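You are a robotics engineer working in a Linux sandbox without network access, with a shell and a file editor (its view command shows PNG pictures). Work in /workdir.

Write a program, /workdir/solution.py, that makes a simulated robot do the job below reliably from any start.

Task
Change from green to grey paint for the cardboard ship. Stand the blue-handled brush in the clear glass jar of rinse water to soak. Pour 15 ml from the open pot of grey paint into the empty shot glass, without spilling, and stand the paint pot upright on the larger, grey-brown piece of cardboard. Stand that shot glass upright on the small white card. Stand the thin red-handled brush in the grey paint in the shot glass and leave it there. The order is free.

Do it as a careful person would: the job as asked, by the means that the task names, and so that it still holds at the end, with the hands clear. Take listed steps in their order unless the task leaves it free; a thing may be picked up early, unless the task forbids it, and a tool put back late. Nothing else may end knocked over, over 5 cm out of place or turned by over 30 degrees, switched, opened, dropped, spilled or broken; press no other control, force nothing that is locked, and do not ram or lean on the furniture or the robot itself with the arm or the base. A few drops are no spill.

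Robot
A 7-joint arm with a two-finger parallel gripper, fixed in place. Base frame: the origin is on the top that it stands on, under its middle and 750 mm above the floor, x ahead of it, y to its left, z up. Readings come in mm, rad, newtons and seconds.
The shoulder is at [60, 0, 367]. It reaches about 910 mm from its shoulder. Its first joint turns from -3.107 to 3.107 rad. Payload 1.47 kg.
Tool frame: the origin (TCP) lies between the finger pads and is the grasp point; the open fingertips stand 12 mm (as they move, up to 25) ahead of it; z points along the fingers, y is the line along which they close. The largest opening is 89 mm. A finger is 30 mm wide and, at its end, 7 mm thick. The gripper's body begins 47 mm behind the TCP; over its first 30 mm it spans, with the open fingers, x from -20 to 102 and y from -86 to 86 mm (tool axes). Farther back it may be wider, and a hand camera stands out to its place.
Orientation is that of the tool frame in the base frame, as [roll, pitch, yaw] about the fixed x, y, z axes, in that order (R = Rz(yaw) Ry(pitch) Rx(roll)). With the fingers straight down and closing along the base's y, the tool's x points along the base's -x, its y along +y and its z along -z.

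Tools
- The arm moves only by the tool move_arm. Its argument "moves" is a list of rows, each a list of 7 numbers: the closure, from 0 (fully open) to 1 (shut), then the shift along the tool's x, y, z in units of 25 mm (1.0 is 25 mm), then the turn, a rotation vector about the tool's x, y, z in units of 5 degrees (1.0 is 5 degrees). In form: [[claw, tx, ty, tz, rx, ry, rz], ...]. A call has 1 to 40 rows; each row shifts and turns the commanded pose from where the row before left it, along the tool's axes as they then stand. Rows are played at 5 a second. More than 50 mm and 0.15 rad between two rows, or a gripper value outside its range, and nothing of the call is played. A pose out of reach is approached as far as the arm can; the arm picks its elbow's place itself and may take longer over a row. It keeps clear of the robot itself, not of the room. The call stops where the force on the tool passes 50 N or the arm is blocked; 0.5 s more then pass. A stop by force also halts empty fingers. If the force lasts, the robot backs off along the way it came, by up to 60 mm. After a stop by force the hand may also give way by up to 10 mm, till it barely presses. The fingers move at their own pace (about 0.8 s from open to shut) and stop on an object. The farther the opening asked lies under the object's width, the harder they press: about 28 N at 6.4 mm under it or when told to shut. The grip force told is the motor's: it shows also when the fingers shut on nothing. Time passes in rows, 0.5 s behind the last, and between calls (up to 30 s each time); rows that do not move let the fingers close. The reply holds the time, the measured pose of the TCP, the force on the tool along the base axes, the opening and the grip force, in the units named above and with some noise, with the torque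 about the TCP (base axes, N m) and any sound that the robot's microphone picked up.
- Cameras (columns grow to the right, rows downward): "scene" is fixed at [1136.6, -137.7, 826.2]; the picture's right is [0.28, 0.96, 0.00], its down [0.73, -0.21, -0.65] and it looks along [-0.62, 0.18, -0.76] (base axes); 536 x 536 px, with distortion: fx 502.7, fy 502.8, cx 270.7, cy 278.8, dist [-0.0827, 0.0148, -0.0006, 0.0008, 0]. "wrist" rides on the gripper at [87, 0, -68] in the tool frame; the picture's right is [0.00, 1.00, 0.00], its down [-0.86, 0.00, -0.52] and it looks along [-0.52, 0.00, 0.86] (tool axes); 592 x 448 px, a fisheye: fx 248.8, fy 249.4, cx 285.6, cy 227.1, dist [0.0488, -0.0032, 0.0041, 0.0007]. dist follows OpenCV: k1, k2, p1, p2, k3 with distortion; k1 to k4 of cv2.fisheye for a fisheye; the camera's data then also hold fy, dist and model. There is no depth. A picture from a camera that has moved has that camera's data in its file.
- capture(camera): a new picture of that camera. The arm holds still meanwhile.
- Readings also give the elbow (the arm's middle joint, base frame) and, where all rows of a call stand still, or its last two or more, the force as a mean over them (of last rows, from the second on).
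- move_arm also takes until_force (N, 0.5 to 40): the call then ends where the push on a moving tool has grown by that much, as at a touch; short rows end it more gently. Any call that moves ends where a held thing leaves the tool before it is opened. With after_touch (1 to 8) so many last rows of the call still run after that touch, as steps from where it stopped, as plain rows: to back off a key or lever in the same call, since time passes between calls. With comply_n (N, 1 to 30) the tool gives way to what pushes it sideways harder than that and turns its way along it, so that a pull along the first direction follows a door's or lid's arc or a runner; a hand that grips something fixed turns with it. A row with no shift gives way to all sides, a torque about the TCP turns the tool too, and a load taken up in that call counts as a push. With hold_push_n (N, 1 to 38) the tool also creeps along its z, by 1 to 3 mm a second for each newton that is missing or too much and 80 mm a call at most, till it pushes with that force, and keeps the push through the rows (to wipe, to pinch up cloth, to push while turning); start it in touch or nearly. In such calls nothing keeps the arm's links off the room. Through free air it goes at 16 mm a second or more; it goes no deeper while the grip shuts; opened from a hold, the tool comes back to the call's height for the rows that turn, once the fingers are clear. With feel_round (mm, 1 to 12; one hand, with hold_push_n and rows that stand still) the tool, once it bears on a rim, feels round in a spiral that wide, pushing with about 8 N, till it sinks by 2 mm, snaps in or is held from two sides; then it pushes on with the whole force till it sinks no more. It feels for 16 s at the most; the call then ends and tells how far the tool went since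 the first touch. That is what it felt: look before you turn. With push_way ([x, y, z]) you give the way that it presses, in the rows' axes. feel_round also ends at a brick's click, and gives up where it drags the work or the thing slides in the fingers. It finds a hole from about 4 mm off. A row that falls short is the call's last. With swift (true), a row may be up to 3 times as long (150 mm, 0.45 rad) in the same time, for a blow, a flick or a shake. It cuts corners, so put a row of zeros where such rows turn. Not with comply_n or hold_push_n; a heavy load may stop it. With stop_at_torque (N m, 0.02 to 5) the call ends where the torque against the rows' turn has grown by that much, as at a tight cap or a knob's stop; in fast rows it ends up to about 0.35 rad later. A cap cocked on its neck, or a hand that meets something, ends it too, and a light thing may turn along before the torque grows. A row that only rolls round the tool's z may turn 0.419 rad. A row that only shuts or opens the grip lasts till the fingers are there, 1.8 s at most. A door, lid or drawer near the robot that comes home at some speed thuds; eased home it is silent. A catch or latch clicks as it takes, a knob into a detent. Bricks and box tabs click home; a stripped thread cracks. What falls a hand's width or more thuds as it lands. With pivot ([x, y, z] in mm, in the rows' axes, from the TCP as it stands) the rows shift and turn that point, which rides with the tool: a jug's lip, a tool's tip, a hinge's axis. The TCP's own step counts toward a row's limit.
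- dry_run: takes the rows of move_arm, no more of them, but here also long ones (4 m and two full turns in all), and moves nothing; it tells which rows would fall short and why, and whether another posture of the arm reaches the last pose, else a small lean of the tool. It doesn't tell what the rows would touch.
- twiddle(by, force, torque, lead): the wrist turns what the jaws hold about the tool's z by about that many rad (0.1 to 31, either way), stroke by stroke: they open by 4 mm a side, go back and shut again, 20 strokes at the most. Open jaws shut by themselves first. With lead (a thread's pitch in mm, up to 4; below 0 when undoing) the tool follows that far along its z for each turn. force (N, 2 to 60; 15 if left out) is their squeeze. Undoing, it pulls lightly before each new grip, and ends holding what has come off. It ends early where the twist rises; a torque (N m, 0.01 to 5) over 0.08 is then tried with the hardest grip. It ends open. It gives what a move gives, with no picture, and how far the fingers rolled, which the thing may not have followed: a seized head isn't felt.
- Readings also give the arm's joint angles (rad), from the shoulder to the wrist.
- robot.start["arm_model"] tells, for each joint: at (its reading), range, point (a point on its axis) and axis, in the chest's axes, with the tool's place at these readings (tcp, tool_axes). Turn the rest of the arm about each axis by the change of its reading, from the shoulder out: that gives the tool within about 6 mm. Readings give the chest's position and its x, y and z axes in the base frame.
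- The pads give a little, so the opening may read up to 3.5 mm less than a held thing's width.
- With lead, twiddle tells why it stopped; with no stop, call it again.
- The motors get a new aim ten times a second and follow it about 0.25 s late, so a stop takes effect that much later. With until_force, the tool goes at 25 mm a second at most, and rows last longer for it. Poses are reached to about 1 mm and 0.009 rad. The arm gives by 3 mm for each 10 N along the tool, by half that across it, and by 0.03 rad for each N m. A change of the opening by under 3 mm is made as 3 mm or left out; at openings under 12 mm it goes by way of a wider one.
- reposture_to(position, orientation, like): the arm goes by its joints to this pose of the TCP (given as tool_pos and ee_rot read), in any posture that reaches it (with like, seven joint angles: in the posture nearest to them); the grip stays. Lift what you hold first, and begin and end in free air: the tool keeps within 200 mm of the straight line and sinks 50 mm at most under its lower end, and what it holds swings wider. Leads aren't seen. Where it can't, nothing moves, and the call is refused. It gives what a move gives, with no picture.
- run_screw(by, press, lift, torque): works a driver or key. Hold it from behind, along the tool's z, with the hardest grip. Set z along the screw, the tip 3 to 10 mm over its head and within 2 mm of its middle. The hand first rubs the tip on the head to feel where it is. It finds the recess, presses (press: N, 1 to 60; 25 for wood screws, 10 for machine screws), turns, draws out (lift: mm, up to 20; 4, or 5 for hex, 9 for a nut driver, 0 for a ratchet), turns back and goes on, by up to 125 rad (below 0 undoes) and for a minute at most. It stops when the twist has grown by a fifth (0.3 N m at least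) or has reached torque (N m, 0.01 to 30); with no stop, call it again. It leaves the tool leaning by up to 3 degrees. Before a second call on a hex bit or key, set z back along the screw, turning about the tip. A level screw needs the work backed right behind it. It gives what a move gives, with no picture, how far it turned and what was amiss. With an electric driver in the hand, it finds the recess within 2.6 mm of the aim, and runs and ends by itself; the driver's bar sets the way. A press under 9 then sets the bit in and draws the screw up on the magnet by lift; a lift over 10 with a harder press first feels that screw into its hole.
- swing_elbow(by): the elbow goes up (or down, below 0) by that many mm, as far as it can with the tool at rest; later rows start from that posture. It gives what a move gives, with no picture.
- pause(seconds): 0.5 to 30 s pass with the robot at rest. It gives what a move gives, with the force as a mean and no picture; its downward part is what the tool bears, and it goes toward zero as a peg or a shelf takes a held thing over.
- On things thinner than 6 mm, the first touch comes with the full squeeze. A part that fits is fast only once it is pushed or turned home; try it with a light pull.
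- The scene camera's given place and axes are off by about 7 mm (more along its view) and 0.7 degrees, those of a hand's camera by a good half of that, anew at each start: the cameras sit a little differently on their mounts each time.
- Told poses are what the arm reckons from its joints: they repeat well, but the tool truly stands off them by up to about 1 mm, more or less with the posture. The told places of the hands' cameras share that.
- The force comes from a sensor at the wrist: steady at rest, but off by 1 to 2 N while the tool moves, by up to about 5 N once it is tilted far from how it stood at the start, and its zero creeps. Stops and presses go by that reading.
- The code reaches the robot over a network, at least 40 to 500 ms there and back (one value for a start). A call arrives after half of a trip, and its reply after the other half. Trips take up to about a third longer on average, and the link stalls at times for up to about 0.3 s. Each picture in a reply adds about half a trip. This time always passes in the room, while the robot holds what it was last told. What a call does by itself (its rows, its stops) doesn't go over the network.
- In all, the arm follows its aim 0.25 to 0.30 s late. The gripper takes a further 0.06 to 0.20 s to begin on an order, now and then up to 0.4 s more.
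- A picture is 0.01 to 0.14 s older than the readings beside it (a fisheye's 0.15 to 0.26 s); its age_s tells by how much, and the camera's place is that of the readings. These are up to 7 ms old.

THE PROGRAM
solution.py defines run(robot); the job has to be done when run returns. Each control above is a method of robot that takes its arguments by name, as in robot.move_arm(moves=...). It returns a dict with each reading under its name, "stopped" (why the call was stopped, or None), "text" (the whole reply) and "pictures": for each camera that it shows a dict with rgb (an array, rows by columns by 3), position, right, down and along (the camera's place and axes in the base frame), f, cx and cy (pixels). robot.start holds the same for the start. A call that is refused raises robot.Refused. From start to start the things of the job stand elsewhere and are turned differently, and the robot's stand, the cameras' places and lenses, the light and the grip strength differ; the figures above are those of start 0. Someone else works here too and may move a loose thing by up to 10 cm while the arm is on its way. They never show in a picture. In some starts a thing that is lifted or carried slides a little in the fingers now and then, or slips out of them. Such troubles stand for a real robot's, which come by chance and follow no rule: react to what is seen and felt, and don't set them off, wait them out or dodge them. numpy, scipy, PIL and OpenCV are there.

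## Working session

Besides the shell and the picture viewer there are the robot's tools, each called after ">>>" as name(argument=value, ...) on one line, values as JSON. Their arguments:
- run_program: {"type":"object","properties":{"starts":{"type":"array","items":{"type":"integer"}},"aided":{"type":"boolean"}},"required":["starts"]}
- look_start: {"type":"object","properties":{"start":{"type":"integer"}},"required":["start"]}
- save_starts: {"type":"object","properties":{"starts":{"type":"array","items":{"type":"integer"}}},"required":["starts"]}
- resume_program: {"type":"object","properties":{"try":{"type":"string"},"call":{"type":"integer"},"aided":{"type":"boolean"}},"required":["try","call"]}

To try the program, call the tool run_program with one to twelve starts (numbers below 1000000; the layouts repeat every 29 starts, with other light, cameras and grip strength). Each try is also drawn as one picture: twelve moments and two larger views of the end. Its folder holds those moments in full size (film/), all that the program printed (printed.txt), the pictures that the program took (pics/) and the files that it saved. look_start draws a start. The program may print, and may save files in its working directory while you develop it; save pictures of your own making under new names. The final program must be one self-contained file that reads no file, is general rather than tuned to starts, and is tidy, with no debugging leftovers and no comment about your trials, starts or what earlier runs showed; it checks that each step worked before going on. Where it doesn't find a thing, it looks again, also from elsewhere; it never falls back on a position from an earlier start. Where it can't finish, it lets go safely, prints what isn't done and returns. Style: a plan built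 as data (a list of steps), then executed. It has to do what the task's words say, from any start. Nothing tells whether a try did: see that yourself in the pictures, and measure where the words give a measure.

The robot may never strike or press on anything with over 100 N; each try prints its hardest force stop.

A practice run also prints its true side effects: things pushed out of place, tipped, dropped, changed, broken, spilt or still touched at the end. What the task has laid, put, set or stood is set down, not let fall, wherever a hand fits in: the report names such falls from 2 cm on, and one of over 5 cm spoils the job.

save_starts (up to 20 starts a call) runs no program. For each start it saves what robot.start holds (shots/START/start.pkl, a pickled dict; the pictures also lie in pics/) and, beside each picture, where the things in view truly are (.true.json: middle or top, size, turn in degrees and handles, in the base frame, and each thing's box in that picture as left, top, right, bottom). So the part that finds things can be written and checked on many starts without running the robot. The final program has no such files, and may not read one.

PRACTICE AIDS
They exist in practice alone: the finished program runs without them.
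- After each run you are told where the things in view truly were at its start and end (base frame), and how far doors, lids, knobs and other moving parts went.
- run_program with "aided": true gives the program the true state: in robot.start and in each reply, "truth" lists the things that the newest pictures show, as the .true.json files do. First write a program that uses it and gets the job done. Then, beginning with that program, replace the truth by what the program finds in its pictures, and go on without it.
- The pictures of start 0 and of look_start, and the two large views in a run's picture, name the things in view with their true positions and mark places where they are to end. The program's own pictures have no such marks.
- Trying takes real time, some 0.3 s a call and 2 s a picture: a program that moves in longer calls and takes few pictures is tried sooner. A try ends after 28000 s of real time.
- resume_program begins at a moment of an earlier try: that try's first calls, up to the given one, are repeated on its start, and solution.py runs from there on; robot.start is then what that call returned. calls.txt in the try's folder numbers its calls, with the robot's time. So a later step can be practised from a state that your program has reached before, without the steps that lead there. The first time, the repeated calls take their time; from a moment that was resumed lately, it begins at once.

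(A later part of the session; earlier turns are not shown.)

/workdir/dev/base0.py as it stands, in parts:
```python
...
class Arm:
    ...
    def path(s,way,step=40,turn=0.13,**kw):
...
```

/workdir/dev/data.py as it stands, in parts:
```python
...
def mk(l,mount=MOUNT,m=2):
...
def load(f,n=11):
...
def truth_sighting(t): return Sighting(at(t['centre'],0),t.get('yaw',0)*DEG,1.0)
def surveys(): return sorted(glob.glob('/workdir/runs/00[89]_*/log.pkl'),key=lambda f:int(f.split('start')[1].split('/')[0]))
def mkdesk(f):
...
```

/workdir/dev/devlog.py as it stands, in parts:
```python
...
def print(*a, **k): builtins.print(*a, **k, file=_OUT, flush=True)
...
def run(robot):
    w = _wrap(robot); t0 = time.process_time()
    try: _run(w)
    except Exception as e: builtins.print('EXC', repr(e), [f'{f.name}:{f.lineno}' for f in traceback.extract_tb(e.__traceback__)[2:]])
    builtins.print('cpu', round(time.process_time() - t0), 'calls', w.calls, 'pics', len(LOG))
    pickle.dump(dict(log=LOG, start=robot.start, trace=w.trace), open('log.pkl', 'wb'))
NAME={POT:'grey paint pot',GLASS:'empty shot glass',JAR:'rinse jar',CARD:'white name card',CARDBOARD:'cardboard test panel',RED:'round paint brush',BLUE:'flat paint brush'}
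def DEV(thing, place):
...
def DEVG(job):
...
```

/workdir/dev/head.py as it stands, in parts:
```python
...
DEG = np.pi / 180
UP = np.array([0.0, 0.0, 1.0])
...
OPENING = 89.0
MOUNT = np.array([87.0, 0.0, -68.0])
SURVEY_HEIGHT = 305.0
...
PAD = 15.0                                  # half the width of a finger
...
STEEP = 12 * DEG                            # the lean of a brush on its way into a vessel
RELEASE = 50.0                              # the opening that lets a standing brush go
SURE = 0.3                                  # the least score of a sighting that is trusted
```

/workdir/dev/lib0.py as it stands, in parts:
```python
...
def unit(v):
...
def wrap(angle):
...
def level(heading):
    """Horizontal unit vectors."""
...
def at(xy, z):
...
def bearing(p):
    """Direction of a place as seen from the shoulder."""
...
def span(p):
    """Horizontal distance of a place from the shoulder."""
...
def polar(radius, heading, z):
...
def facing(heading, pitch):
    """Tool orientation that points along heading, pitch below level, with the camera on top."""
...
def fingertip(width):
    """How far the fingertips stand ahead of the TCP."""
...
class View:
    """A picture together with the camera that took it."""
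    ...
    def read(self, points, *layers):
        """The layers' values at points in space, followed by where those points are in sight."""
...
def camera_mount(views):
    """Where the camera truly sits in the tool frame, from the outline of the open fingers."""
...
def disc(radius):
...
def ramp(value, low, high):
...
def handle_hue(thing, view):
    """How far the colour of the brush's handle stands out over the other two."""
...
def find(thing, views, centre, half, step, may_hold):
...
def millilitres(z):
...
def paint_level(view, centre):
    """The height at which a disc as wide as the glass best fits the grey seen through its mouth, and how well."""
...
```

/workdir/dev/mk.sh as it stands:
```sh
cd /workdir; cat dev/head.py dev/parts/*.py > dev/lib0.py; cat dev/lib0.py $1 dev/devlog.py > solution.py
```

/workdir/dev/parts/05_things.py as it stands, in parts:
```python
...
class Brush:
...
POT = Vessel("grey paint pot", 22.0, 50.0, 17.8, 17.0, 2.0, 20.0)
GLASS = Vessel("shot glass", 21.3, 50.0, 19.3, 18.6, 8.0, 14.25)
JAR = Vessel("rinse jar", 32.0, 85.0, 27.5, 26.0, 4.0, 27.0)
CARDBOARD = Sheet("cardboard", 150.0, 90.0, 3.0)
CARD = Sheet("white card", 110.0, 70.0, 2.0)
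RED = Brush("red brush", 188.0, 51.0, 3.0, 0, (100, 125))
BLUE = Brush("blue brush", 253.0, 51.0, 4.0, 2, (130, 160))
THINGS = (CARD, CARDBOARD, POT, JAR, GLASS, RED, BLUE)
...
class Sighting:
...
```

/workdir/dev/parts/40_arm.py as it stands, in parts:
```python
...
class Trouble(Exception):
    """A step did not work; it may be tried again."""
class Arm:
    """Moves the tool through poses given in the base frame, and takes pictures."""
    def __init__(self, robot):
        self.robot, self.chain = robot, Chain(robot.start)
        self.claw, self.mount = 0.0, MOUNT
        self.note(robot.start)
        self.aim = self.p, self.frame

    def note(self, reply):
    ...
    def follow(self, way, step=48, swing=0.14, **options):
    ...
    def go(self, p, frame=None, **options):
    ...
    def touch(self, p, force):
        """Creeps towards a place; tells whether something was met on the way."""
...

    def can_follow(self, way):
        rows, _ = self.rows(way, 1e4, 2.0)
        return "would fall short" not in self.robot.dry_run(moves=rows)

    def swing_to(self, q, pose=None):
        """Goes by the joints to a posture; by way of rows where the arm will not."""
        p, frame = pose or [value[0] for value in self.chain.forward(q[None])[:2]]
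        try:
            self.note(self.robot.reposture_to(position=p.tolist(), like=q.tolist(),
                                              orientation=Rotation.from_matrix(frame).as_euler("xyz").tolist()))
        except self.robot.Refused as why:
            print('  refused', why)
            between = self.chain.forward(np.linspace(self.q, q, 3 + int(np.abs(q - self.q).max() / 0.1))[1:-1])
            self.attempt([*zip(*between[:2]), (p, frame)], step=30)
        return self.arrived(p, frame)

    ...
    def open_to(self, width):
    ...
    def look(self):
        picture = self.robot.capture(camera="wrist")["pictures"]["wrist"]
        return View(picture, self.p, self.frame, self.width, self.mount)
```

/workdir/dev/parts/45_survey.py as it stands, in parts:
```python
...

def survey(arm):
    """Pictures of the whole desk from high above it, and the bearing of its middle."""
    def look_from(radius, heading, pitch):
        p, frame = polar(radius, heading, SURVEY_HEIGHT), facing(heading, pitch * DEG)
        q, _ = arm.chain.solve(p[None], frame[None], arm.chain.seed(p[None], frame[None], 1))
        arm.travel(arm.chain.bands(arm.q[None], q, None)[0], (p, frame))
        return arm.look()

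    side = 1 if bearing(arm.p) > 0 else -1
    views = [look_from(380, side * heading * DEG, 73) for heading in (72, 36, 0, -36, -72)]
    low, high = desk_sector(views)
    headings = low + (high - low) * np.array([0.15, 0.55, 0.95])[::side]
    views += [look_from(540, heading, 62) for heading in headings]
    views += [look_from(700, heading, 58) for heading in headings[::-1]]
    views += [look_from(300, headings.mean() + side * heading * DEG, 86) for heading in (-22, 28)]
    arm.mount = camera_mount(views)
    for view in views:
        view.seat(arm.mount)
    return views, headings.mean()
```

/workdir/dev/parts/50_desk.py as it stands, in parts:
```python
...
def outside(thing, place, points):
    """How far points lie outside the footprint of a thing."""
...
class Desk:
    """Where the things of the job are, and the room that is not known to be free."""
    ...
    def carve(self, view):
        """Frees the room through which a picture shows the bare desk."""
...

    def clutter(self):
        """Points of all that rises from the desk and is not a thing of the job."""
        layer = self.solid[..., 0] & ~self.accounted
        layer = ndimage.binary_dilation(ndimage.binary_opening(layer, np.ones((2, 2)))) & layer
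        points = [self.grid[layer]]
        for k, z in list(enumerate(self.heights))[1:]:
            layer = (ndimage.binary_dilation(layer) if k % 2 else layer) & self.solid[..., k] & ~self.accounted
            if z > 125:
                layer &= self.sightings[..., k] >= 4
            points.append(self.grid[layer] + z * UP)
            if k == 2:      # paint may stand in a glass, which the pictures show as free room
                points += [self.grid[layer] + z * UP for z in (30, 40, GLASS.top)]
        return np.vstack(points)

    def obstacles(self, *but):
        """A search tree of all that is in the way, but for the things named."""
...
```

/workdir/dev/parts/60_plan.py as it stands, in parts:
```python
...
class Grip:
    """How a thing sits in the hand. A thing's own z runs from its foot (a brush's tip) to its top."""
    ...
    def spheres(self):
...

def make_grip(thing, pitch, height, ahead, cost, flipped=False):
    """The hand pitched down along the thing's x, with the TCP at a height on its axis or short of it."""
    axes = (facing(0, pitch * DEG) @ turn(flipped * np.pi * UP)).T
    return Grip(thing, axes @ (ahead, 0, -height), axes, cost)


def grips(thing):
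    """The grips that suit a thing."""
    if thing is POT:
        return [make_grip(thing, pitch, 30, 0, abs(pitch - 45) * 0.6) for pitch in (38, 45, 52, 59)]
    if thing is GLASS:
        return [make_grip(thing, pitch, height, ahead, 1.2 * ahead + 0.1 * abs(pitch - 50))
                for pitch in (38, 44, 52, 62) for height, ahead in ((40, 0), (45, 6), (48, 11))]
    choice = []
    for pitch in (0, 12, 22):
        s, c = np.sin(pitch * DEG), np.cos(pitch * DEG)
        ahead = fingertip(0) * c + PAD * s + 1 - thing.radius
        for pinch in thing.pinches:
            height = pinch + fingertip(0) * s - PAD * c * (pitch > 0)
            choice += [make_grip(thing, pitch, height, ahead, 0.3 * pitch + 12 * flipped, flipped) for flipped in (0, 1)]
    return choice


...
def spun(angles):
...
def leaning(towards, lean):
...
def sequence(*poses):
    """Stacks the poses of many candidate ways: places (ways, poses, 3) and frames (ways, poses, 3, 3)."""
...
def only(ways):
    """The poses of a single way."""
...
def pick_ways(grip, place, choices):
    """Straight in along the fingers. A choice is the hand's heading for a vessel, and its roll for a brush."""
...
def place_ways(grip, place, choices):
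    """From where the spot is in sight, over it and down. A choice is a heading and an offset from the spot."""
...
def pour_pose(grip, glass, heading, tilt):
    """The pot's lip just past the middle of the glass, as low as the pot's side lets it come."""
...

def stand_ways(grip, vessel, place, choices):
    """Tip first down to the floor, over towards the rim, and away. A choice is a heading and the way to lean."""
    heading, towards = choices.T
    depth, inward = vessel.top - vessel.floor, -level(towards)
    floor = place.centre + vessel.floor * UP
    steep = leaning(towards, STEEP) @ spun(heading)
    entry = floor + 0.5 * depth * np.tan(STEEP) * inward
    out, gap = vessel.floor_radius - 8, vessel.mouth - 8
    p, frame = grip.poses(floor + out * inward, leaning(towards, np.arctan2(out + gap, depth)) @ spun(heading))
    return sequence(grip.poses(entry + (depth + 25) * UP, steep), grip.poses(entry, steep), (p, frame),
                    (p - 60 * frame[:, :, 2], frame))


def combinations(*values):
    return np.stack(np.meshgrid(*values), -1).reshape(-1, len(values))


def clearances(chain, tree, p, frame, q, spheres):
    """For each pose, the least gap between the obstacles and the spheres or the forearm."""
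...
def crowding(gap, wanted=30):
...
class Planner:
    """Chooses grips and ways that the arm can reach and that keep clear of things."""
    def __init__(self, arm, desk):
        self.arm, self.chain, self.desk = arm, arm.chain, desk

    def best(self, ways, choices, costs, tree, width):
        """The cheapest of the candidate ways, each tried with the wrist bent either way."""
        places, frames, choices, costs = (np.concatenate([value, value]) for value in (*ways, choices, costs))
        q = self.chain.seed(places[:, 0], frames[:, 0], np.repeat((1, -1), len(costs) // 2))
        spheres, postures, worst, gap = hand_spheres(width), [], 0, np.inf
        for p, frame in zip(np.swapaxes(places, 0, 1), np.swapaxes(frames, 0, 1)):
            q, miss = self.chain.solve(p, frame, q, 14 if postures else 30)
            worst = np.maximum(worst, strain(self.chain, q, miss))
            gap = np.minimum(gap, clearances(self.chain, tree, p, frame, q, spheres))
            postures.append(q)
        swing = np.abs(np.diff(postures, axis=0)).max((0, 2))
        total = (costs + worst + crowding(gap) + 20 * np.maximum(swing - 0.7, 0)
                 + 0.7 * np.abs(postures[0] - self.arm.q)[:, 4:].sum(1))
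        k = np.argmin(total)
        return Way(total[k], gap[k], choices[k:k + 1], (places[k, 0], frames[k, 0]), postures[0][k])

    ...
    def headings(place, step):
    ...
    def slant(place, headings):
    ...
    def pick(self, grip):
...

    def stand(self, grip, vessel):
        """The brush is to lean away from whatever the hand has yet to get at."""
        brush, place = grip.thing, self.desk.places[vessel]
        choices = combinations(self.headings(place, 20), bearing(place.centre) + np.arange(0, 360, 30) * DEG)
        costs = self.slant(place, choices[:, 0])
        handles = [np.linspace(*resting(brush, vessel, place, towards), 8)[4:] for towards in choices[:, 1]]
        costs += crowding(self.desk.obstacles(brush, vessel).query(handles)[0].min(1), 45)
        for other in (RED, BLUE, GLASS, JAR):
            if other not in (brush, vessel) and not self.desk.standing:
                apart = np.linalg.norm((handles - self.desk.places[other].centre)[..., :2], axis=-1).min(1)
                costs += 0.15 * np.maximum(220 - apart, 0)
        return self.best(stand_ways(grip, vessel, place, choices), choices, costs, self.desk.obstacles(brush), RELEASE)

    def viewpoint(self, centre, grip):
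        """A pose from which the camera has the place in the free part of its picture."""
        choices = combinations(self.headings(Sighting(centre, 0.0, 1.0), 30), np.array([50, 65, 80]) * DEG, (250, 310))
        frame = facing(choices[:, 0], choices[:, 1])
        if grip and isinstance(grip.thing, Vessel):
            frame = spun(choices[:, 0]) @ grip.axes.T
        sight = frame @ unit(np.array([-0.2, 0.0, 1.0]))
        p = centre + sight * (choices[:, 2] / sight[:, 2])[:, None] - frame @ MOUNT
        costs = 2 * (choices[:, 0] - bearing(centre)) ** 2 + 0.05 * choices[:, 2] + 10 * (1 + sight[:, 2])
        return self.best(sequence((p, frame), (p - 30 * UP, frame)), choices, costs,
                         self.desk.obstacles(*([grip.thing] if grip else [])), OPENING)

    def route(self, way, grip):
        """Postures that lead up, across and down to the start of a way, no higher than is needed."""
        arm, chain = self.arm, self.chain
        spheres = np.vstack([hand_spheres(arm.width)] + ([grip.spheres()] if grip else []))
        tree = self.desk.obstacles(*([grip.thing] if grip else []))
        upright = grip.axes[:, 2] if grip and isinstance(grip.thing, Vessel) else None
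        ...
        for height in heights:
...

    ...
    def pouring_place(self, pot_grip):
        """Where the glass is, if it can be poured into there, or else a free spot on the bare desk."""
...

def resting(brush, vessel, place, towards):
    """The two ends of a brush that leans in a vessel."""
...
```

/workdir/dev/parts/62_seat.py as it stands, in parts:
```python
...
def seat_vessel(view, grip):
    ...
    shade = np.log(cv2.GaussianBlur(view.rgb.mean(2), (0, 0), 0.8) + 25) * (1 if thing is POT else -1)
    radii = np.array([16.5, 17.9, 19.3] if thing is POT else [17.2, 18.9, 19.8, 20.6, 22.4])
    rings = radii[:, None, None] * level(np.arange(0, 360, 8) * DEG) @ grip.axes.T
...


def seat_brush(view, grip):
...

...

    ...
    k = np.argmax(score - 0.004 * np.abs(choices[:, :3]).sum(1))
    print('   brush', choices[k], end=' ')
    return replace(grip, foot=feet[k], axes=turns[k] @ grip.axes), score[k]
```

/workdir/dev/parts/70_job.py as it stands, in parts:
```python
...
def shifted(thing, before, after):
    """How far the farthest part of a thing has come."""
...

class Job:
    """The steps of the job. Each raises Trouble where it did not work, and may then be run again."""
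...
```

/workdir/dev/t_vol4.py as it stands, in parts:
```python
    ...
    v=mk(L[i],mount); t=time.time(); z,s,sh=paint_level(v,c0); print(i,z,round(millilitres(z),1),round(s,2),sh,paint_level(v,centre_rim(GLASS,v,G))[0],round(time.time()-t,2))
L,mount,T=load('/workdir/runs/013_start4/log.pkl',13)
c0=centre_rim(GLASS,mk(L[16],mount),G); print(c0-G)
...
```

```bash
cd /workdir/dev; python - <<'E'
def sub(f,a,b,n=1):
    s=open(f).read(); assert s.count(a)>=1,(f,a); open(f,'w').write(s.replace(a,b))
def between(f,a,b,new):
    s=open(f).read(); i=s.index(a); j=s.index(b,i) if b else len(s); open(f,'w').write(s[:i]+new+s[j:])
sub('parts/62_seat.py',"[16.5, 17.9, 19.3] if thing is POT else [17.2, 18.9, 19.8, 20.6, 22.4]","[16.35, 17.75, 19.15] if thing is POT else [16.2, 17.8, 18.6, 19.4, 21.0]")
sub('parts/62_seat.py',"    print('   brush', choices[k], end=' ')\n","")
sub('parts/62_seat.py',"axes=turns[k] @ grip.axes), score[k]","axes=turns[k] @ grip.axes), score[k] / 10")
open('parts/62_seat.py','a').write('''def stands_in(view, brush, vessel, place):
    """Whether the picture shows the brush's handle rising from the vessel."""
    choices = combinations(np.arange(0, 360, 4) * DEG, (0.6, 0.8, 0.9, 1.0, 1.1))
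    lines = np.array([np.linspace(*resting(brush, vessel, place, *choice), 30)[12:28] for choice in choices])
    tint, seen = view.read(lines, cv2.dilate(ramp(handle_hue(brush, view), 0.45, 0.7), disc(2)))
    score = (tint * seen).sum(1) / np.maximum(seen.sum(1), 8)
    print('  stands', choices[np.argmax(score)].round(2), score.max().round(2), seen[np.argmax(score)].sum())
    return score.max() > 0.7


''')
# arm
sub('parts/40_arm.py',"self.claw, self.mount = 0.0, MOUNT","self.claw, self.mount, self.told_mounts = 0.0, MOUNT, []")
sub('parts/40_arm.py',"        return View(picture, self.p, self.frame, self.width, self.mount)",
'''        self.told_mounts.append((picture["position"] - self.p) @ self.frame)
        p = picture["position"] - self.frame @ np.mean(self.told_mounts, 0)
        return View(picture, p, self.frame, self.width, self.mount)''')
between('parts/40_arm.py',"    def can_follow","    def swing_to","")
sub('parts/45_survey.py',"def survey(arm):","def survey(arm, twist):")
sub('parts/45_survey.py',"polar(radius, heading, SURVEY_HEIGHT), facing(heading, pitch * DEG)","polar(radius, heading + twist, SURVEY_HEIGHT), facing(heading + twist, pitch * DEG)")
# planner
P='parts/60_plan.py'
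between(P,"def make_grip","def grips",'''def make_grip(thing, pitch, height, ahead, cost):
    """The hand pitched down along the thing's x, with the TCP at a height on its axis or short of it."""
    axes = facing(0, pitch * DEG).T
    return Grip(thing, axes @ (ahead, 0, -height), axes, cost)


''')
sub(P,"            choice += [make_grip(thing, pitch, height, ahead, 0.3 * pitch + 12 * flipped, flipped) for flipped in (0, 1)]","            choice.append(make_grip(thing, pitch, height, ahead, 2.0 * pitch))")
sub(P,"ahead = fingertip(0) * c + PAD * s + 1 - thing.radius","ahead = fingertip(0) * c + PAD * s - thing.radius")
between(P,"def stand_ways","def combinations",'''def aimed(frame, sight, target, height):
    """The tool's places from which the camera, at a height over the target, has it in a direction of the tool frame."""
    way = (frame @ np.asarray(sight)[..., None])[..., 0]
    return target + way * (height / way[:, 2])[:, None] - frame @ MOUNT


def stand_ways(grip, vessel, place, choices):
    """From where the vessel is in sight, over it, tip first down to the floor, over towards the rim, and away.

    A choice is a heading, the way to lean, and the side of the fingers on which the vessel is seen."""
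    heading, towards, side = choices.T
    depth, inward = vessel.top - vessel.floor, -level(towards)
    floor = place.centre + vessel.floor * UP
    steep = leaning(towards, STEEP) @ spun(heading)
    entry = floor + 0.5 * depth * np.tan(STEEP) * inward
    over = entry + (depth + 25) * UP
    p, frame = grip.poses(over, leaning(heading, STEEP) @ spun(heading))
    lookout = aimed(frame, np.c_[-1.2 + 0 * side, 0.65 * side, 1 + 0 * side], place.centre, (p + frame @ MOUNT)[:, 2] + 15), frame
    out, gap = vessel.floor_radius - 8, vessel.mouth - 8
    p, frame = grip.poses(floor + out * inward, leaning(towards, np.arctan2(out + gap, depth)) @ spun(heading))
    return sequence(lookout, grip.poses(over, steep), grip.poses(entry, steep), (p, frame), (p - 70 * frame[:, :, 2], frame))


''')
sub(P,"        self.arm, self.chain, self.desk = arm, arm.chain, desk\n","        self.arm, self.chain, self.desk = arm, arm.chain, desk\n        self.failed = []    # where ways began that did not work\n")
sub(P,"    def best(self, ways, choices, costs, tree, width):","    def best(self, ways, choices, costs, tree, width, load=None):")
sub(P,"            gap = np.minimum(gap, clearances(self.chain, tree, p, frame, q, spheres))\n",
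"            carried = spheres if postures or not load else np.vstack([spheres, load.spheres()])\n            gap = np.minimum(gap, clearances(self.chain, tree, p, frame, q, carried))\n")
sub(P,"        k = np.argmin(total)\n","        for start in self.failed:\n            total += 15 * (np.linalg.norm(places[:, 0] - start, axis=1) < 30)\n        k = np.argmin(total)\n")
between(P,"    def stand(self","    def route",'''    def stand(self, grip, vessel):
        """The brush is to lean away from whatever the hand has yet to get at."""
        brush, place = grip.thing, self.desk.places[vessel]
        choices = combinations(self.headings(place, 20), bearing(place.centre) + np.arange(0, 360, 45) * DEG, (1, -1))
        costs = self.slant(place, choices[:, 0])
        handles = [np.linspace(*resting(brush, vessel, place, towards), 8)[4:] for towards in choices[:, 1]]
        costs += crowding(self.desk.obstacles(brush, vessel).query(handles)[0].min(1), 45)
        for other in (RED, BLUE, GLASS, JAR):
            if other not in (brush, vessel) and not self.desk.standing:
                apart = np.linalg.norm((handles - self.desk.places[other].centre)[..., :2], axis=-1).min(1)
                costs += 0.15 * np.maximum(220 - apart, 0)
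        return self.best(stand_ways(grip, vessel, place, choices), choices, costs, self.desk.obstacles(brush), RELEASE, grip)

    def viewpoint(self, centre, grip):
        """A pose from which the camera has the place in the free part of its picture."""
        choices = combinations(self.headings(Sighting(centre, 0.0, 1.0), 30), np.array([50, 65, 80]) * DEG, (250, 310, 370))
        heading, pitch, height = choices.T
        frame, sight = facing(heading, pitch), (-0.2, 0, 1)
        if grip and isinstance(grip.thing, Vessel):
            frame = spun(heading) @ grip.axes.T
        elif grip:
            frame, sight = facing(heading, pitch / 2), (-0.7, 0.6, 1)
        p = aimed(frame, sight, centre, height)
        costs = 2 * (heading - bearing(centre)) ** 2 + 0.05 * height + 10 * (1 + frame[:, 2] @ unit(np.array(sight)))
        return self.best(sequence((p, frame), (p - 30 * UP, frame)), choices, costs,
                         self.desk.obstacles(*([grip.thing] if grip else [])), OPENING, grip)

''')
between(P,"def resting",None,'''def resting(brush, vessel, place, towards, share=1.0):
    """The two ends of a brush that leans in a vessel, by a share of the most that it can."""
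    out = (vessel.floor_radius + vessel.mouth - 6) * share
    rim = place.centre + vessel.top * UP + (vessel.mouth - 3) * level(towards)
    tip = rim - out * level(towards) - (vessel.top - vessel.floor) * UP
    return tip, tip + brush.length * unit(rim - tip)


''')
sub('parts/05_things.py','Brush("blue brush", 253.0, 51.0, 4.0, 2, (130, 160))','Brush("blue brush", 253.0, 51.0, 4.0, 2, (140, 155))')
between('parts/70_job.py',"class Job:",None,'''def dip(peak, hold):
    """The pot's tilts, row by row: from its rest briskly to near the peak, slowly up to it, and back after the hold."""
    return np.r_[np.linspace(REST, peak - 12, 2 + int((peak - 12 - REST) / 5))[1:], peak - np.arange(10, -1, -2),
                 [peak] * round(5 * hold), np.linspace(peak, REST, 2 + int((peak - REST) / 6))[1:]]


class Job:
    """The steps of the job. Each raises Trouble where it did not work, and may then be run again."""

    def __init__(self, robot):
        self.arm, self.desk, self.planner, self.way = Arm(robot), None, None, None
        self.grip = self.first_grip = None      # how the load sits now, and how it was taken
        self.surveys, self.poured, self.tilt = 0, 0.0, 50.0

    # ------------------------------------------------------------ looking

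    def survey(self):
        self.arm.open_to(OPENING)
        self.surveys += 1
        return survey(self.arm, (0, 9, -9)[(self.surveys - 1) % 3] * DEG)

    def find_things(self):
        views, heading = self.survey()
        self.desk = Desk(views, heading)
        self.planner = Planner(self.arm, self.desk)
        for thing in THINGS:
            self.desk.note(thing, find(thing, views, polar(430, heading, 0), 520, 2.0, self.desk.may_hold))
        print('  scores', [round(self.desk.places[thing].score, 2) for thing in THINGS])
        for thing in THINGS:
            if self.desk.places[thing].score < SURE:
                self.search(thing)

    def look(self):
        """Takes a picture, and learns from it of free room and of how the load sits in the hand."""
        view = self.arm.look()
        self.desk.carve(view)
        if self.grip:
            if not self.loaded():
                raise Trouble(f"the {self.grip.thing.name} is not in the hand")
            grip, score = (seat_vessel if isinstance(self.grip.thing, Vessel) else seat_brush)(view, self.first_grip)
            self.grip = grip if score > 0.12 else self.grip
            print('  seat', (grip.foot - self.first_grip.foot).round(1), round(score, 2), self.arm.width, DEVG(self))
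        return view

    def spot(self, thing, views, half=115, slack=0):
        """Notes where the pictures show the thing, if farther than slack from its known place; tells whether they do."""
        known = self.desk.places[thing]
        place = find(thing, views, known.centre, half, 1.5 if half < 200 else 2.0, self.desk.may_hold)
        print('  spot', thing.name, round(place.score, 2), round(shifted(thing, known, place), 1), DEV(thing, place))
        if place.score >= SURE and shifted(thing, known, place) >= slack:
            self.desk.note(thing, place)
        return place.score >= SURE

    def search(self, thing):
        """Looks for a thing from above, from one side after another, and with an empty hand all over the desk."""
        centre, views = self.desk.places[thing].centre, []
        for aside in (0, 90, -90):
            self.travel(self.planner.viewpoint(centre + aside * level(bearing(centre) + np.pi / 2), self.grip))
            views.append(self.look())
            if self.spot(thing, views, 280 if isinstance(thing, Brush) else 130):
                return
        if not self.grip:
            self.travel(self.planner.viewpoint(self.desk.centre + 130 * UP, None))
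            if self.spot(thing, self.survey()[0], 700):
                return
        raise Trouble(f"the {thing.name} is not in sight")

    # ------------------------------------------------------------ moving, taking and leaving things

    def travel(self, way):
        print('  way', round(way.cost), round(min(way.gap, 99)), way.q.round(1), end=' ')
        self.way = way
        self.arm.travel(self.planner.route(way, self.grip), way.start)
        print(np.abs(self.arm.q - way.q).max().round(2))

    def come_to(self, thing, plan, slack=0):
        """Goes to the start of a planned way and looks; plans anew until the thing is where the plan has it."""
        for _ in range(4):
            before, way = self.desk.places[thing], plan()
            self.travel(way)
            if not self.spot(thing, [self.look()], slack=slack):
                self.search(thing)
            elif shifted(thing, before, self.desk.places[thing]) < 20:
                return way
        raise Trouble(f"the {thing.name} is not where the hand expects it")

    def loaded(self):
        """Whether the opening fits the thing that the hand should hold."""
        return abs(self.arm.width - 2 * self.grip.thing.radius) < 3.5

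    def firm(self):
        """Whether a vessel in the hand has not slid far."""
        return isinstance(self.grip.thing, Brush) or np.linalg.norm(self.grip.foot - self.first_grip.foot) < 14

    def need_firm(self):
        if not self.firm():
            raise Trouble(f"the {self.grip.thing.name} has slid in the fingers")

    def take(self, thing, *uses):
        """Picks a thing up, with a grip that suits what is to be done with it."""
        if self.grip:
            return
        arm, places, grip = self.arm, self.desk.places, None

        def plan():
            nonlocal grip
            grip = self.planner.grip(thing, *uses)[0]
            return self.planner.pick(grip)

        arm.open_to(thing.gape)
        if places[thing].score < SURE:
            self.search(thing)
            arm.open_to(thing.gape)
        way = self.come_to(thing, plan)
        poses = only(pick_ways(grip, places[thing], way.choice))
        p, frame = poses[-1]
        if isinstance(thing, Vessel):
            before = places[thing]
            arm.go(p - 60 * frame[:, 2], step=25)
            if not self.spot(thing, [self.look()], slack=5) or places[thing] is not before:
                arm.follow(poses[:1])
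                raise Trouble(f"the {thing.name} has moved")
            arm.go(p, step=15)
        else:
            arm.follow(poses[:-1] + [(p + 8 * UP, frame)], step=30)
            touched = arm.touch(p - 6 * UP, 5)
            print('  touch', touched, (arm.p - p).round(1), arm.width)
            arm.go(at(p, min(arm.p[2], p[2]) + 1.2))
        arm.open_to(0)
        self.grip = self.first_grip = grip
        print('  grip', arm.width, (arm.p - p).round(1), DEVG(self), round(grip.cost))
        if not self.loaded():
            self.let_go(thing.gape)
            arm.follow(poses[:1], step=25)
            raise Trouble(f"the fingers did not close on the {thing.name}")
        arm.go(arm.aim[0] + 25 * UP, step=8)
        if isinstance(thing, Vessel):
            self.look()
            self.need_firm()

    def let_go(self, opening):
        self.arm.open_to(opening)
        self.grip = None

    def lower(self, p, frame):
        """Lowers the load until it meets what is under it, about at the pose, lets it go and backs away."""
        arm, grip = self.arm, self.grip
        arm.go(p + 18 * UP, frame, step=20)
        touched = arm.touch(p - 15 * UP, 3)
        print('  touch', touched, (arm.p - p).round(1), DEVG(self))
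        if not touched or not self.loaded():
            raise Trouble(f"the {grip.thing.name} did not come to rest")
        if isinstance(grip.thing, Vessel):
            self.desk.note(grip.thing, Sighting(arm.p + arm.frame @ grip.foot, 0.0, 1.0))
        self.let_go(grip.thing.gape)
        arm.go(arm.p - 120 * frame[:, 2], step=25)

    def set_down(self, spot, way):
        """Stands the vessel in the hand on a spot, from the start of a way there, and sees where it stands."""
        vessel = self.grip.thing
        _, over, _, down = only(place_ways(self.grip, spot, way.choice))
        self.arm.go(*over, step=25)
        self.lower(*down)
        view = self.look()
        if not self.spot(vessel, [view]):
            self.search(vessel)
        return view

    def put_back(self):
        """Returns the load to where it was taken from."""
        way = self.planner.pick(self.grip)
        self.travel(way)
        p, frame = only(pick_ways(self.grip, self.desk.places[self.grip.thing], way.choice))[-1]
        self.arm.go(p + 60 * UP, step=25)
        self.lower(p, frame)

    # ------------------------------------------------------------ the steps of the plan

    def ready_glass(self):
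        spot = self.planner.pouring_place(grips(POT)[1])
        if spot is not self.desk.places[GLASS] or self.grip:
            self.take(GLASS, lambda grip: self.planner.place(grip, spot))
            way = self.planner.place(self.grip, spot)
            self.travel(way)
            self.look()
            self.set_down(spot, way)

    def gauge(self):
        """Sees how much paint is in the glass under the pot's lip."""
        before, view = self.desk.places[GLASS], self.look()
        if not self.spot(GLASS, [view], 20) or shifted(GLASS, before, self.desk.places[GLASS]) > 8:
            raise Trouble("the shot glass has moved")
        height, score = paint_level(view, self.desk.places[GLASS].centre)
        if score > 0.13:
            self.poured = millilitres(height)
        elif self.poured > 6:
            raise Trouble("the paint in the shot glass is not in sight")
        print('  poured', round(self.tilt, 1), round(self.poured, 1), round(score, 2))
        return self.poured

    def pour(self, amount):
        """Tips the pot again and again, each time farther and for less long, and gauges the paint in between."""
        arm, places = self.arm, self.desk.places
        self.take(POT, lambda grip: self.planner.pour(grip, places[GLASS]),
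                  lambda grip: self.planner.place(grip, places[CARDBOARD], CARDBOARD))
        heading = self.come_to(GLASS, lambda: self.planner.pour(self.grip, places[GLASS])).choice[0, 0]

        def tilted(angles):
            return [pour_pose(self.grip, places[GLASS], heading, angle * DEG) for angle in angles]

        arm.follow(tilted([0]), step=25)
        try:
            arm.follow(tilted(np.linspace(0, REST, 8)))
            while (missing := amount - self.gauge()) > 0.4:
                self.need_firm()
                hold, step, lead = (np.interp(missing, DOSES[:, 0], column) for column in DOSES.T[1:])
                self.tilt += step
                beyond = max(self.tilt + lead - STEEPEST, 0)
                if beyond > 20:
                    raise Trouble("no more paint comes from the pot")
                arm.follow(tilted(dip(self.tilt + lead - beyond, hold + 0.15 * beyond)))
        finally:
            now = np.arccos(min(1, arm.frame[2] @ self.grip.axes[:, 2])) / DEG
            arm.attempt(tilted(np.linspace(now, 0, 2 + int(now / 6))[1:]))

    def stand_on(self, vessel, sheet):
        places = self.desk.places

        def plan(grip):
            return self.planner.place(grip, places[sheet], sheet)

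        if self.grip or outside(sheet, places[sheet], places[vessel].centre) > -vessel.radius:
            self.take(vessel, plan)
            way = self.come_to(sheet, lambda: plan(self.grip))
            view = self.set_down(Sighting(at(places[sheet].centre, sheet.top), 0.0, 1.0), way)
            if not self.spot(sheet, [view], slack=12):
                self.search(sheet)
        print('  inside', outside(sheet, places[sheet], places[vessel].centre).round(1))
        if outside(sheet, places[sheet], places[vessel].centre) > -vessel.radius:
            raise Trouble(f"the {vessel.name} does not stand well on the {sheet.name}")

    def stand_in(self, brush, vessel):
        arm, places = self.arm, self.desk.places
        self.take(brush, lambda grip: self.planner.stand(grip, vessel))
        way = self.come_to(vessel, lambda: self.planner.stand(self.grip, vessel), slack=7)

        def poses():
            return only(stand_ways(self.grip, vessel, places[vessel], way.choice))[1:]

        arm.go(*poses()[0], step=25)
        self.look()
        over, inside, leant, away = poses()
        arm.follow([over, (inside[0] + 20 * UP, inside[1])], step=12, until_force=3)
        touched = arm.touch(inside[0] - 7 * UP, 2.5)
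        lift = (arm.p[2] - inside[0][2] + 2) * UP
        print('  touch', touched, (arm.p - inside[0]).round(1), DEVG(self))
        if not touched or not self.loaded():
            raise Trouble(f"the {brush.name} did not meet the floor of the {vessel.name}")
        arm.follow([(inside[0] + lift, inside[1]), (leant[0] + lift, leant[1])], swing=0.05)
        self.let_go(RELEASE)
        self.desk.stand(brush, resting(brush, vessel, places[vessel], way.choice[0, 1]))
        arm.go(away[0] + lift, step=20)
        if not stands_in(self.look(), brush, vessel, places[vessel]):
            self.travel(self.planner.viewpoint(places[vessel].centre + vessel.top * UP, None))
            if not stands_in(self.look(), brush, vessel, places[vessel]):
                self.desk.lose(brush, places[vessel].centre)
                raise Trouble(f"the {brush.name} does not stand in the {vessel.name}")

    def withdraw(self):
        self.travel(self.planner.viewpoint(polar(480, bearing(self.arm.p), 150), None))

    # ------------------------------------------------------------ trying, and giving up

    def recover(self):
        """After trouble: notes a load that is gone, and puts down one that has slid far."""
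        if self.way:
            self.planner.failed.append(self.way.start[0])
        if self.grip:
            self.arm.open_to(0)
            if not self.loaded():
                self.desk.lose(self.grip.thing, self.arm.p)
                self.grip = None
            elif not self.firm():
                self.put_back()

    def carry_out(self, step, arguments):
        """Tries a step until it has worked; tells whether it has."""
        for attempt in range(ATTEMPTS):
            try:
                if attempt:
                    self.recover()
                step(self, *arguments)
                return True
            except (Trouble, self.arm.robot.Refused) as trouble:
                print(f"  {trouble}")
        return False

    def give_up(self):
        """Puts down what the hand holds, and takes the hand away."""
        if self.grip:
            self.put_back()
        if self.desk:
            self.withdraw()


PLAN = [
    ("find the things on the desk", Job.find_things, ()),
    ("have the shot glass where it can be poured into", Job.ready_glass, ()),
    ("pour 15 ml of grey paint into the shot glass", Job.pour, (15.0,)),
    ("stand the paint pot on the cardboard", Job.stand_on, (POT, CARDBOARD)),
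    ("stand the shot glass on the white card", Job.stand_on, (GLASS, CARD)),
    ("stand the blue brush in the rinse jar", Job.stand_in, (BLUE, JAR)),
    ("stand the red brush in the shot glass", Job.stand_in, (RED, GLASS)),
    ("take the hand away", Job.withdraw, ()),
]


def run(robot):
    job = Job(robot)
    for number, (label, step, arguments) in enumerate(PLAN):
        print(label)
        if not job.carry_out(step, arguments):
            job.recover_safely = job.carry_out(Job.give_up, ())
            for label, _, _ in PLAN[number:]:
                print(f"NOT DONE: {label}")
            return
    print(f"Done, with about {job.poured:.1f} ml of paint in the shot glass.")
''')
sub('parts/70_job.py',"job.recover_safely = job.carry_out","job.carry_out")
sub('parts/50_desk.py',"    def clutter(self):",'''    def stand(self, brush, ends):
        self.standing[brush], self.trees = ends, {}

    def lose(self, thing, near):
        """Notes that the thing has to be searched for."""
        self.places[thing], self.trees = Sighting(at(near, 0), 0.0, 0.0), {}
        self.standing.pop(thing, None)

    def clutter(self):''')
open('head.py','a').write('''ATTEMPTS = 7
REST, STEEPEST = 35.0, 90.0                 # tilts of the pot over the glass, in degrees
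DOSES = np.array([                          # ml missing, hold (s), tilt added, and more of it for so short a hold
    (1.5, 0.0, 1.5, 7.5), (3.5, 0.4, 2.5, 5.0), (6.5, 1.4, 4.5, 2.0), (12.0, 3.0, 10.0, 0.0)])


''')
sub('devlog.py',"    builtins.print('cpu',","    builtins.print(' | '.join(x.strip() for x in open('dev.txt') if x.startswith(('  the ', '  no ', 'NOT', 'Done'))))\n    builtins.print('cpu',")
E
sh mk.sh; cat t_plan.py; python - <<'E'
from data import *
for s,idx in ((6,(35,42)),(5,(35,41)),(0,(35,)),(3,(35,)),(1,(32,38))):
    D=pickle.load(open(f'/workdir/runs/015_start{s}/log.pkl','rb')); L=D['log']; mount=camera_mount([mk(l) for l in L[:13]])
    T={}
    for l in L: T.update({t['name']:t for t in l['truth']})
    for i,l in enumerate(L):
        if l['tag'].endswith('stand_in') and l['w']>45:
            b,v=(BLUE,JAR) if i<len(L)-2 or s==3 else (RED,GLASS)
            print(s,i,b.name,end=''); stands_in(mk(l,mount),b,v,truth_sighting(T[NAME[v]]))
E
```

```text
from data import *
def desc(g): 
    f=g.axes.T; return f"p{np.arcsin(-f[2,2])/DEG:.0f}{'F' if f[2,0]<0 else ''} h{-(g.axes.T@g.foot)[2]:.0f}"
def wd(w,pl): return f"{w.cost:.0f}/g{min(w.gap,99):.0f}/{wrap(w.choice[0,0]-bearing(pl.centre))/DEG:.0f}"
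for f in surveys():
    t0=time.time(); d,V,T=mkdesk(f); P=Planner(Chain(pickle.load(open(f,'rb'))['start']),d); pl=d.places
    o=f.split('start')[1].split('/')[0]
    g,c=P.grip(POT,lambda g:P.place(g,pl[CARDBOARD],CARDBOARD))
    o+=f" POT {desc(g)} {wd(P.pick(g),pl[POT])} pour@{span(pl[GLASS].centre):.0f} {wd(P.pour(g,pl[GLASS]),pl[GLASS])} put {wd(P.place(g,pl[CARDBOARD],CARDBOARD),pl[CARDBOARD])}"
    d.note(POT,Sighting(pl[CARDBOARD].centre,0,1))
    g,c=P.grip(GLASS,lambda g:P.place(g,pl[CARD],CARD)); w=P.place(g,pl[CARD],CARD)
    o+=f" |GL {desc(g)} {wd(P.pick(g),pl[GLASS])} {wd(w,pl[CARD])}"
    d.note(GLASS,Sighting(pl[CARD].centre+at(w.choice[0,1:],2),0,1))
    for b,v in ((RED,GLASS),(BLUE,JAR)):
        g,c=P.grip(b,lambda g:P.stand(g,v)); w=P.stand(g,v); k=P.pick(g)
        o+=f" |{b.name[:3]} {desc(g)} {k.cost:.0f}/g{min(k.gap,99):.0f} {wd(w,pl[v])},{wrap(w.choice[0,1]-bearing(pl[v].centre))/DEG:.0f}"
        d.standing[b]=resting(b,v,pl[v],w.choice[0,1]); d.trees={}
    print(o,f'{time.time()-t0:.0f}s')
6 35 blue brush  stands [0.42 1.  ] 1.0 16
6 42 red brush  stands [1.12 0.6 ] 1.0 16
5 36 blue brush  stands [0.84 0.8 ] 1.0 16
5 42 red brush  stands [0.91 1.1 ] 1.0 16
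0 36 blue brush  stands [5.31 0.8 ] 1.0 16
0 42 red brush  stands [0.  0.6] 0.0 16
3 35 blue brush  stands [0.84 0.9 ] 1.0 16
1 32 blue brush  stands [0.  0.8] 1.0 16
1 38 red brush  stands [0.  0.6] 0.0 16
```

```bash
cd /workdir/dev; cat > t_plan.py <<'E'
from data import *
import lib0, os
def desc(g): 
    f=g.axes.T; return f"p{np.arcsin(-f[2,2])/DEG:.0f} h{-(g.axes.T@g.foot)[2]:.0f}"
def wd(w,pl): return f"{w.cost:.0f}/g{min(w.gap,99):.0f}/{wrap(w.choice[0,0]-bearing(pl.centre))/DEG:.0f}"
fs=surveys()[int(sys.argv[1])::int(sys.argv[2])]
for f in fs:
    t0=time.time(); c=f.replace('log.pkl','desk.pkl')
    if not os.path.exists(c):
        d,V,T=mkdesk(f); D=pickle.load(open(f,'rb')); S=D['start'] if isinstance(D,dict) and 'start' in D else pickle.load(open('/workdir/runs/013_start4/log.pkl','rb'))['start']; S.pop('pictures'); pickle.dump((d,S),open(c,'wb'))
    d,S=pickle.load(open(c,'rb'))
    class R: start=S
    P=Planner(Arm(R),d); pl=d.places
    o=f.split('start')[1].split('/')[0]
    here=P.pour(grips(POT)[1],pl[GLASS]); o+=f" stay@{span(pl[GLASS].centre):.0f} {here.cost:.0f}/g{min(here.gap,99):.0f}"
    spot=P.pouring_place(grips(POT)[1])
    if spot is not pl[GLASS]: o+=' MOVE'; d.note(GLASS,spot)
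    g,c=P.grip(POT,lambda g:P.pour(g,pl[GLASS]),lambda g:P.place(g,pl[CARDBOARD],CARDBOARD))
    o+=f" POT {desc(g)} {wd(P.pick(g),pl[POT])} pour {wd(P.pour(g,pl[GLASS]),pl[GLASS])} put {wd(P.place(g,pl[CARDBOARD],CARDBOARD),pl[CARDBOARD])}"
    d.note(POT,Sighting(pl[CARDBOARD].centre,0,1))
    g,c=P.grip(GLASS,lambda g:P.place(g,pl[CARD],CARD)); w=P.place(g,pl[CARD],CARD)
    o+=f" |GL {desc(g)} {wd(P.pick(g),pl[GLASS])} {wd(w,pl[CARD])}"
    d.note(GLASS,Sighting(pl[CARD].centre+at(w.choice[0,1:],2),0,1))
    for b,v in ((BLUE,JAR),(RED,GLASS)):
        g,c=P.grip(b,lambda g:P.stand(g,v)); w=P.stand(g,v); k=P.pick(g)
        o+=f" |{b.name[:3]} {desc(g)} {k.cost:.0f}/g{min(k.gap,99):.0f} {wd(w,pl[v])},{wrap(w.choice[0,1]-bearing(pl[v].centre))/DEG:.0f}"
        d.stand(b,resting(b,v,pl[v],w.choice[0,1]))
    print(o,f'{time.time()-t0:.0f}s',flush=True)
E
(OMP_NUM_THREADS=1 python t_plan.py 0 2 > /tmp/p0 2>&1 & OMP_NUM_THREADS=1 python t_plan.py 1 2 > /tmp/p1 2>&1; wait); cat /tmp/p0 /tmp/p1 | sort -n
```

```text
                              ~~^^^^^^^
                              ~~^^^^^^^
    here=P.pour(grips(POT)[1],pl[GLASS]); o+=f" stay@{span(pl[GLASS].centre):.0f} {here.cost:.0f}/g{min(here.gap,99):.0f}"
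    here=P.pour(grips(POT)[1],pl[GLASS]); o+=f" stay@{span(pl[GLASS].centre):.0f} {here.cost:.0f}/g{min(here.gap,99):.0f}"
  File "/workdir/dev/t_plan.py", line 15, in <module>
  File "/workdir/dev/t_plan.py", line 15, in <module>
KeyError: Vessel(name='shot glass', radius=21.3, top=50.0, rim=19.3, mouth=18.6, floor=8.0, floor_radius=14.25, gape=80.0)
KeyError: Vessel(name='shot glass', radius=21.3, top=50.0, rim=19.3, mouth=18.6, floor=8.0, floor_radius=14.25, gape=80.0)
Traceback (most recent call last):
Traceback (most recent call last):
```

```bash
cd /workdir/dev; python - <<'E'
s=open('t_plan.py').read()
s=s.replace("    class R: start=S","    d.places={next(t for t in THINGS if t.name==k.name):v for k,v in d.places.items()}; d.trees={}\n    class R: start=S")
open('t_plan.py','w').write(s)
E
(OMP_NUM_THREADS=1 python t_plan.py 0 2 > /tmp/p0 2>&1 & OMP_NUM_THREADS=1 python t_plan.py 1 2 > /tmp/p1 2>&1; wait); cat /tmp/p0 /tmp/p1 | sort -n
```

```text
0 stay@704 1018/g85 MOVE POT p45 h30 4/g29/14 pour 4/g61/70 put 18/g62/110 |GL p38 h40 3/g29/56 4/g70/0 |blu p-0 h155 11/g27 5/g32/60,0 |red p-0 h125 1/g57 3/g65/0,0 23s
1 stay@530 7/g41 POT p45 h30 8/g39/-84 pour 7/g41/70 put 17/g25/110 |GL p44 h40 4/g30/-42 3/g29/0 |blu p-0 h140 15/g19 4/g33/-60,0 |red p-0 h100 115/g2 4/g41/0,0 18s
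2 stay@679 338/g85 MOVE POT p45 h30 4/g35/70 pour 4/g56/70 put 12/g52/80 |GL p52 h40 2/g61/28 2/g92/10 |blu p-0 h155 10/g25 4/g28/40,0 |red p-0 h100 3/g29 3/g41/0,0 22s
3 stay@796 1013/g85 MOVE POT p45 h30 6/g36/-56 pour 4/g73/70 put 34/g15/-150 |GL p52 h40 2/g69/0 2/g92/20 |blu p-0 h140 20/g15 16/g33/-20,0 |red p-0 h125 17/g16 3/g65/0,0 21s
4 stay@494 5/g45 POT p45 h30 6/g29/-91 pour 5/g45/-70 put 6/g67/-50 |GL p44 h40 6/g31/42 3/g87/0 |blu p-0 h140 9/g27 11/g33/-80,0 |red p-0 h100 20/g50 4/g41/0,0 21s
5 stay@719 1023/g85 MOVE POT p45 h30 4/g32/70 pour 4/g85/70 put 14/g25/100 |GL p52 h40 3/g92/35 2/g84/20 |blu p-0 h140 1/g37 6/g30/-60,0 |red p-0 h125 11/g57 3/g65/0,0 21s
6 stay@746 1013/g55 MOVE POT p45 h30 4/g30/-21 pour 4/g71/70 put 9/g31/80 |GL p52 h40 2/g50/28 2/g92/20 |blu p-0 h155 1/g35 7/g47/-60,0 |red p-0 h125 9/g57 2/g61/40,0 21s
7 stay@815 1014/g85 MOVE POT p45 h30 5/g29/-49 pour 5/g69/70 put 6/g35/50 |GL p52 h40 3/g40/35 2/g30/10 |blu p-0 h155 5/g57 6/g47/-60,0 |red p-0 h125 8/g57 3/g65/0,0 20s
8 stay@498 4/g58 POT p45 h30 22/g38/-126 pour 4/g58/-70 put 9/g67/50 |GL p52 h40 3/g52/-42 2/g92/-20 |blu p-0 h140 14/g18 3/g33/-60,0 |red p22 h120 10/g26 2/g56/-20,0 21s
9 stay@451 6/g55 POT p45 h30 8/g32/-49 pour 6/g55/-91 put 21/g36/-120 |GL p38 h40 6/g41/-84 7/g36/0 |blu p-0 h140 2/g57 22/g34/-100,-90 |red p-0 h125 3/g27 4/g47/0,0 28s
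10 stay@777 1020/g38 MOVE POT p45 h30 9/g23/56 pour 4/g78/70 put 4/g37/70 |GL p52 h40 3/g33/28 3/g92/20 |blu p-0 h155 16/g27 5/g36/-20,0 |red p-0 h100 76/g17 3/g33/40,0 24s
11 stay@853 1017/g76 MOVE POT p45 h30 3/g67/-35 pour 4/g79/-70 put 11/g42/60 |GL p52 h40 3/g57/-35 3/g58/-20 |blu p-0 h140 11/g29 3/g26/-40,0 |red p-0 h125 4/g57 2/g63/-40,0 25s
12 stay@417 7/g40 POT p45 h30 10/g45/-84 pour 7/g40/-91 put 14/g24/-90 |GL p44 h40 6/g26/49 3/g35/0 |blu p-0 h155 9/g24 6/g47/-60,0 |red p-0 h125 56/g12 4/g65/0,0 22s
13 stay@624 5/g59 POT p45 h30 6/g59/-42 pour 5/g59/-70 put 16/g67/-110 |GL p52 h40 3/g51/-21 3/g92/-20 |blu p-0 h155 2/g53 5/g35/-60,0 |red p-0 h125 43/g41 3/g63/-40,0 22s
14 stay@524 6/g24 POT p45 h30 8/g28/105 pour 6/g24/70 put 11/g32/90 |GL p62 h40 2/g28/21 2/g98/20 |blu p-0 h140 0/g57 5/g33/-40,0 |red p-0 h100 7/g30 3/g40/-20,0 18s
15 stay@490 5/g85 POT p45 h30 6/g26/84 pour 5/g85/70 put 19/g27/140 |GL p52 h40 3/g59/42 2/g68/10 |blu p-0 h140 1/g57 7/g33/-40,0 |red p-0 h100 45/g11 3/g41/0,0 18s
18 stay@580 6/g34 POT p45 h30 5/g27/-70 pour 6/g34/70 put 13/g35/-60 |GL p52 h40 3/g29/14 2/g92/0 |blu p-0 h140 2/g57 7/g33/-80,0 |red p-0 h100 235/g-5 3/g41/0,0 20s
20 stay@366 12/g30 POT p45 h30 4/g28/56 pour 12/g30/98 put 21/g26/120 |GL p52 h40 7/g40/77 2/g77/10 |blu p-0 h155 13/g19 8/g39/80,0 |red p-0 h125 3/g57 10/g24/40,90 22s
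22 stay@541 4/g69 POT p45 h30 8/g31/-77 pour 4/g69/70 put 7/g49/80 |GL p52 h40 2/g47/35 2/g92/20 |blu p-0 h155 11/g35 5/g47/-40,0 |red p-0 h100 332/g-13 3/g41/0,0 21s
```

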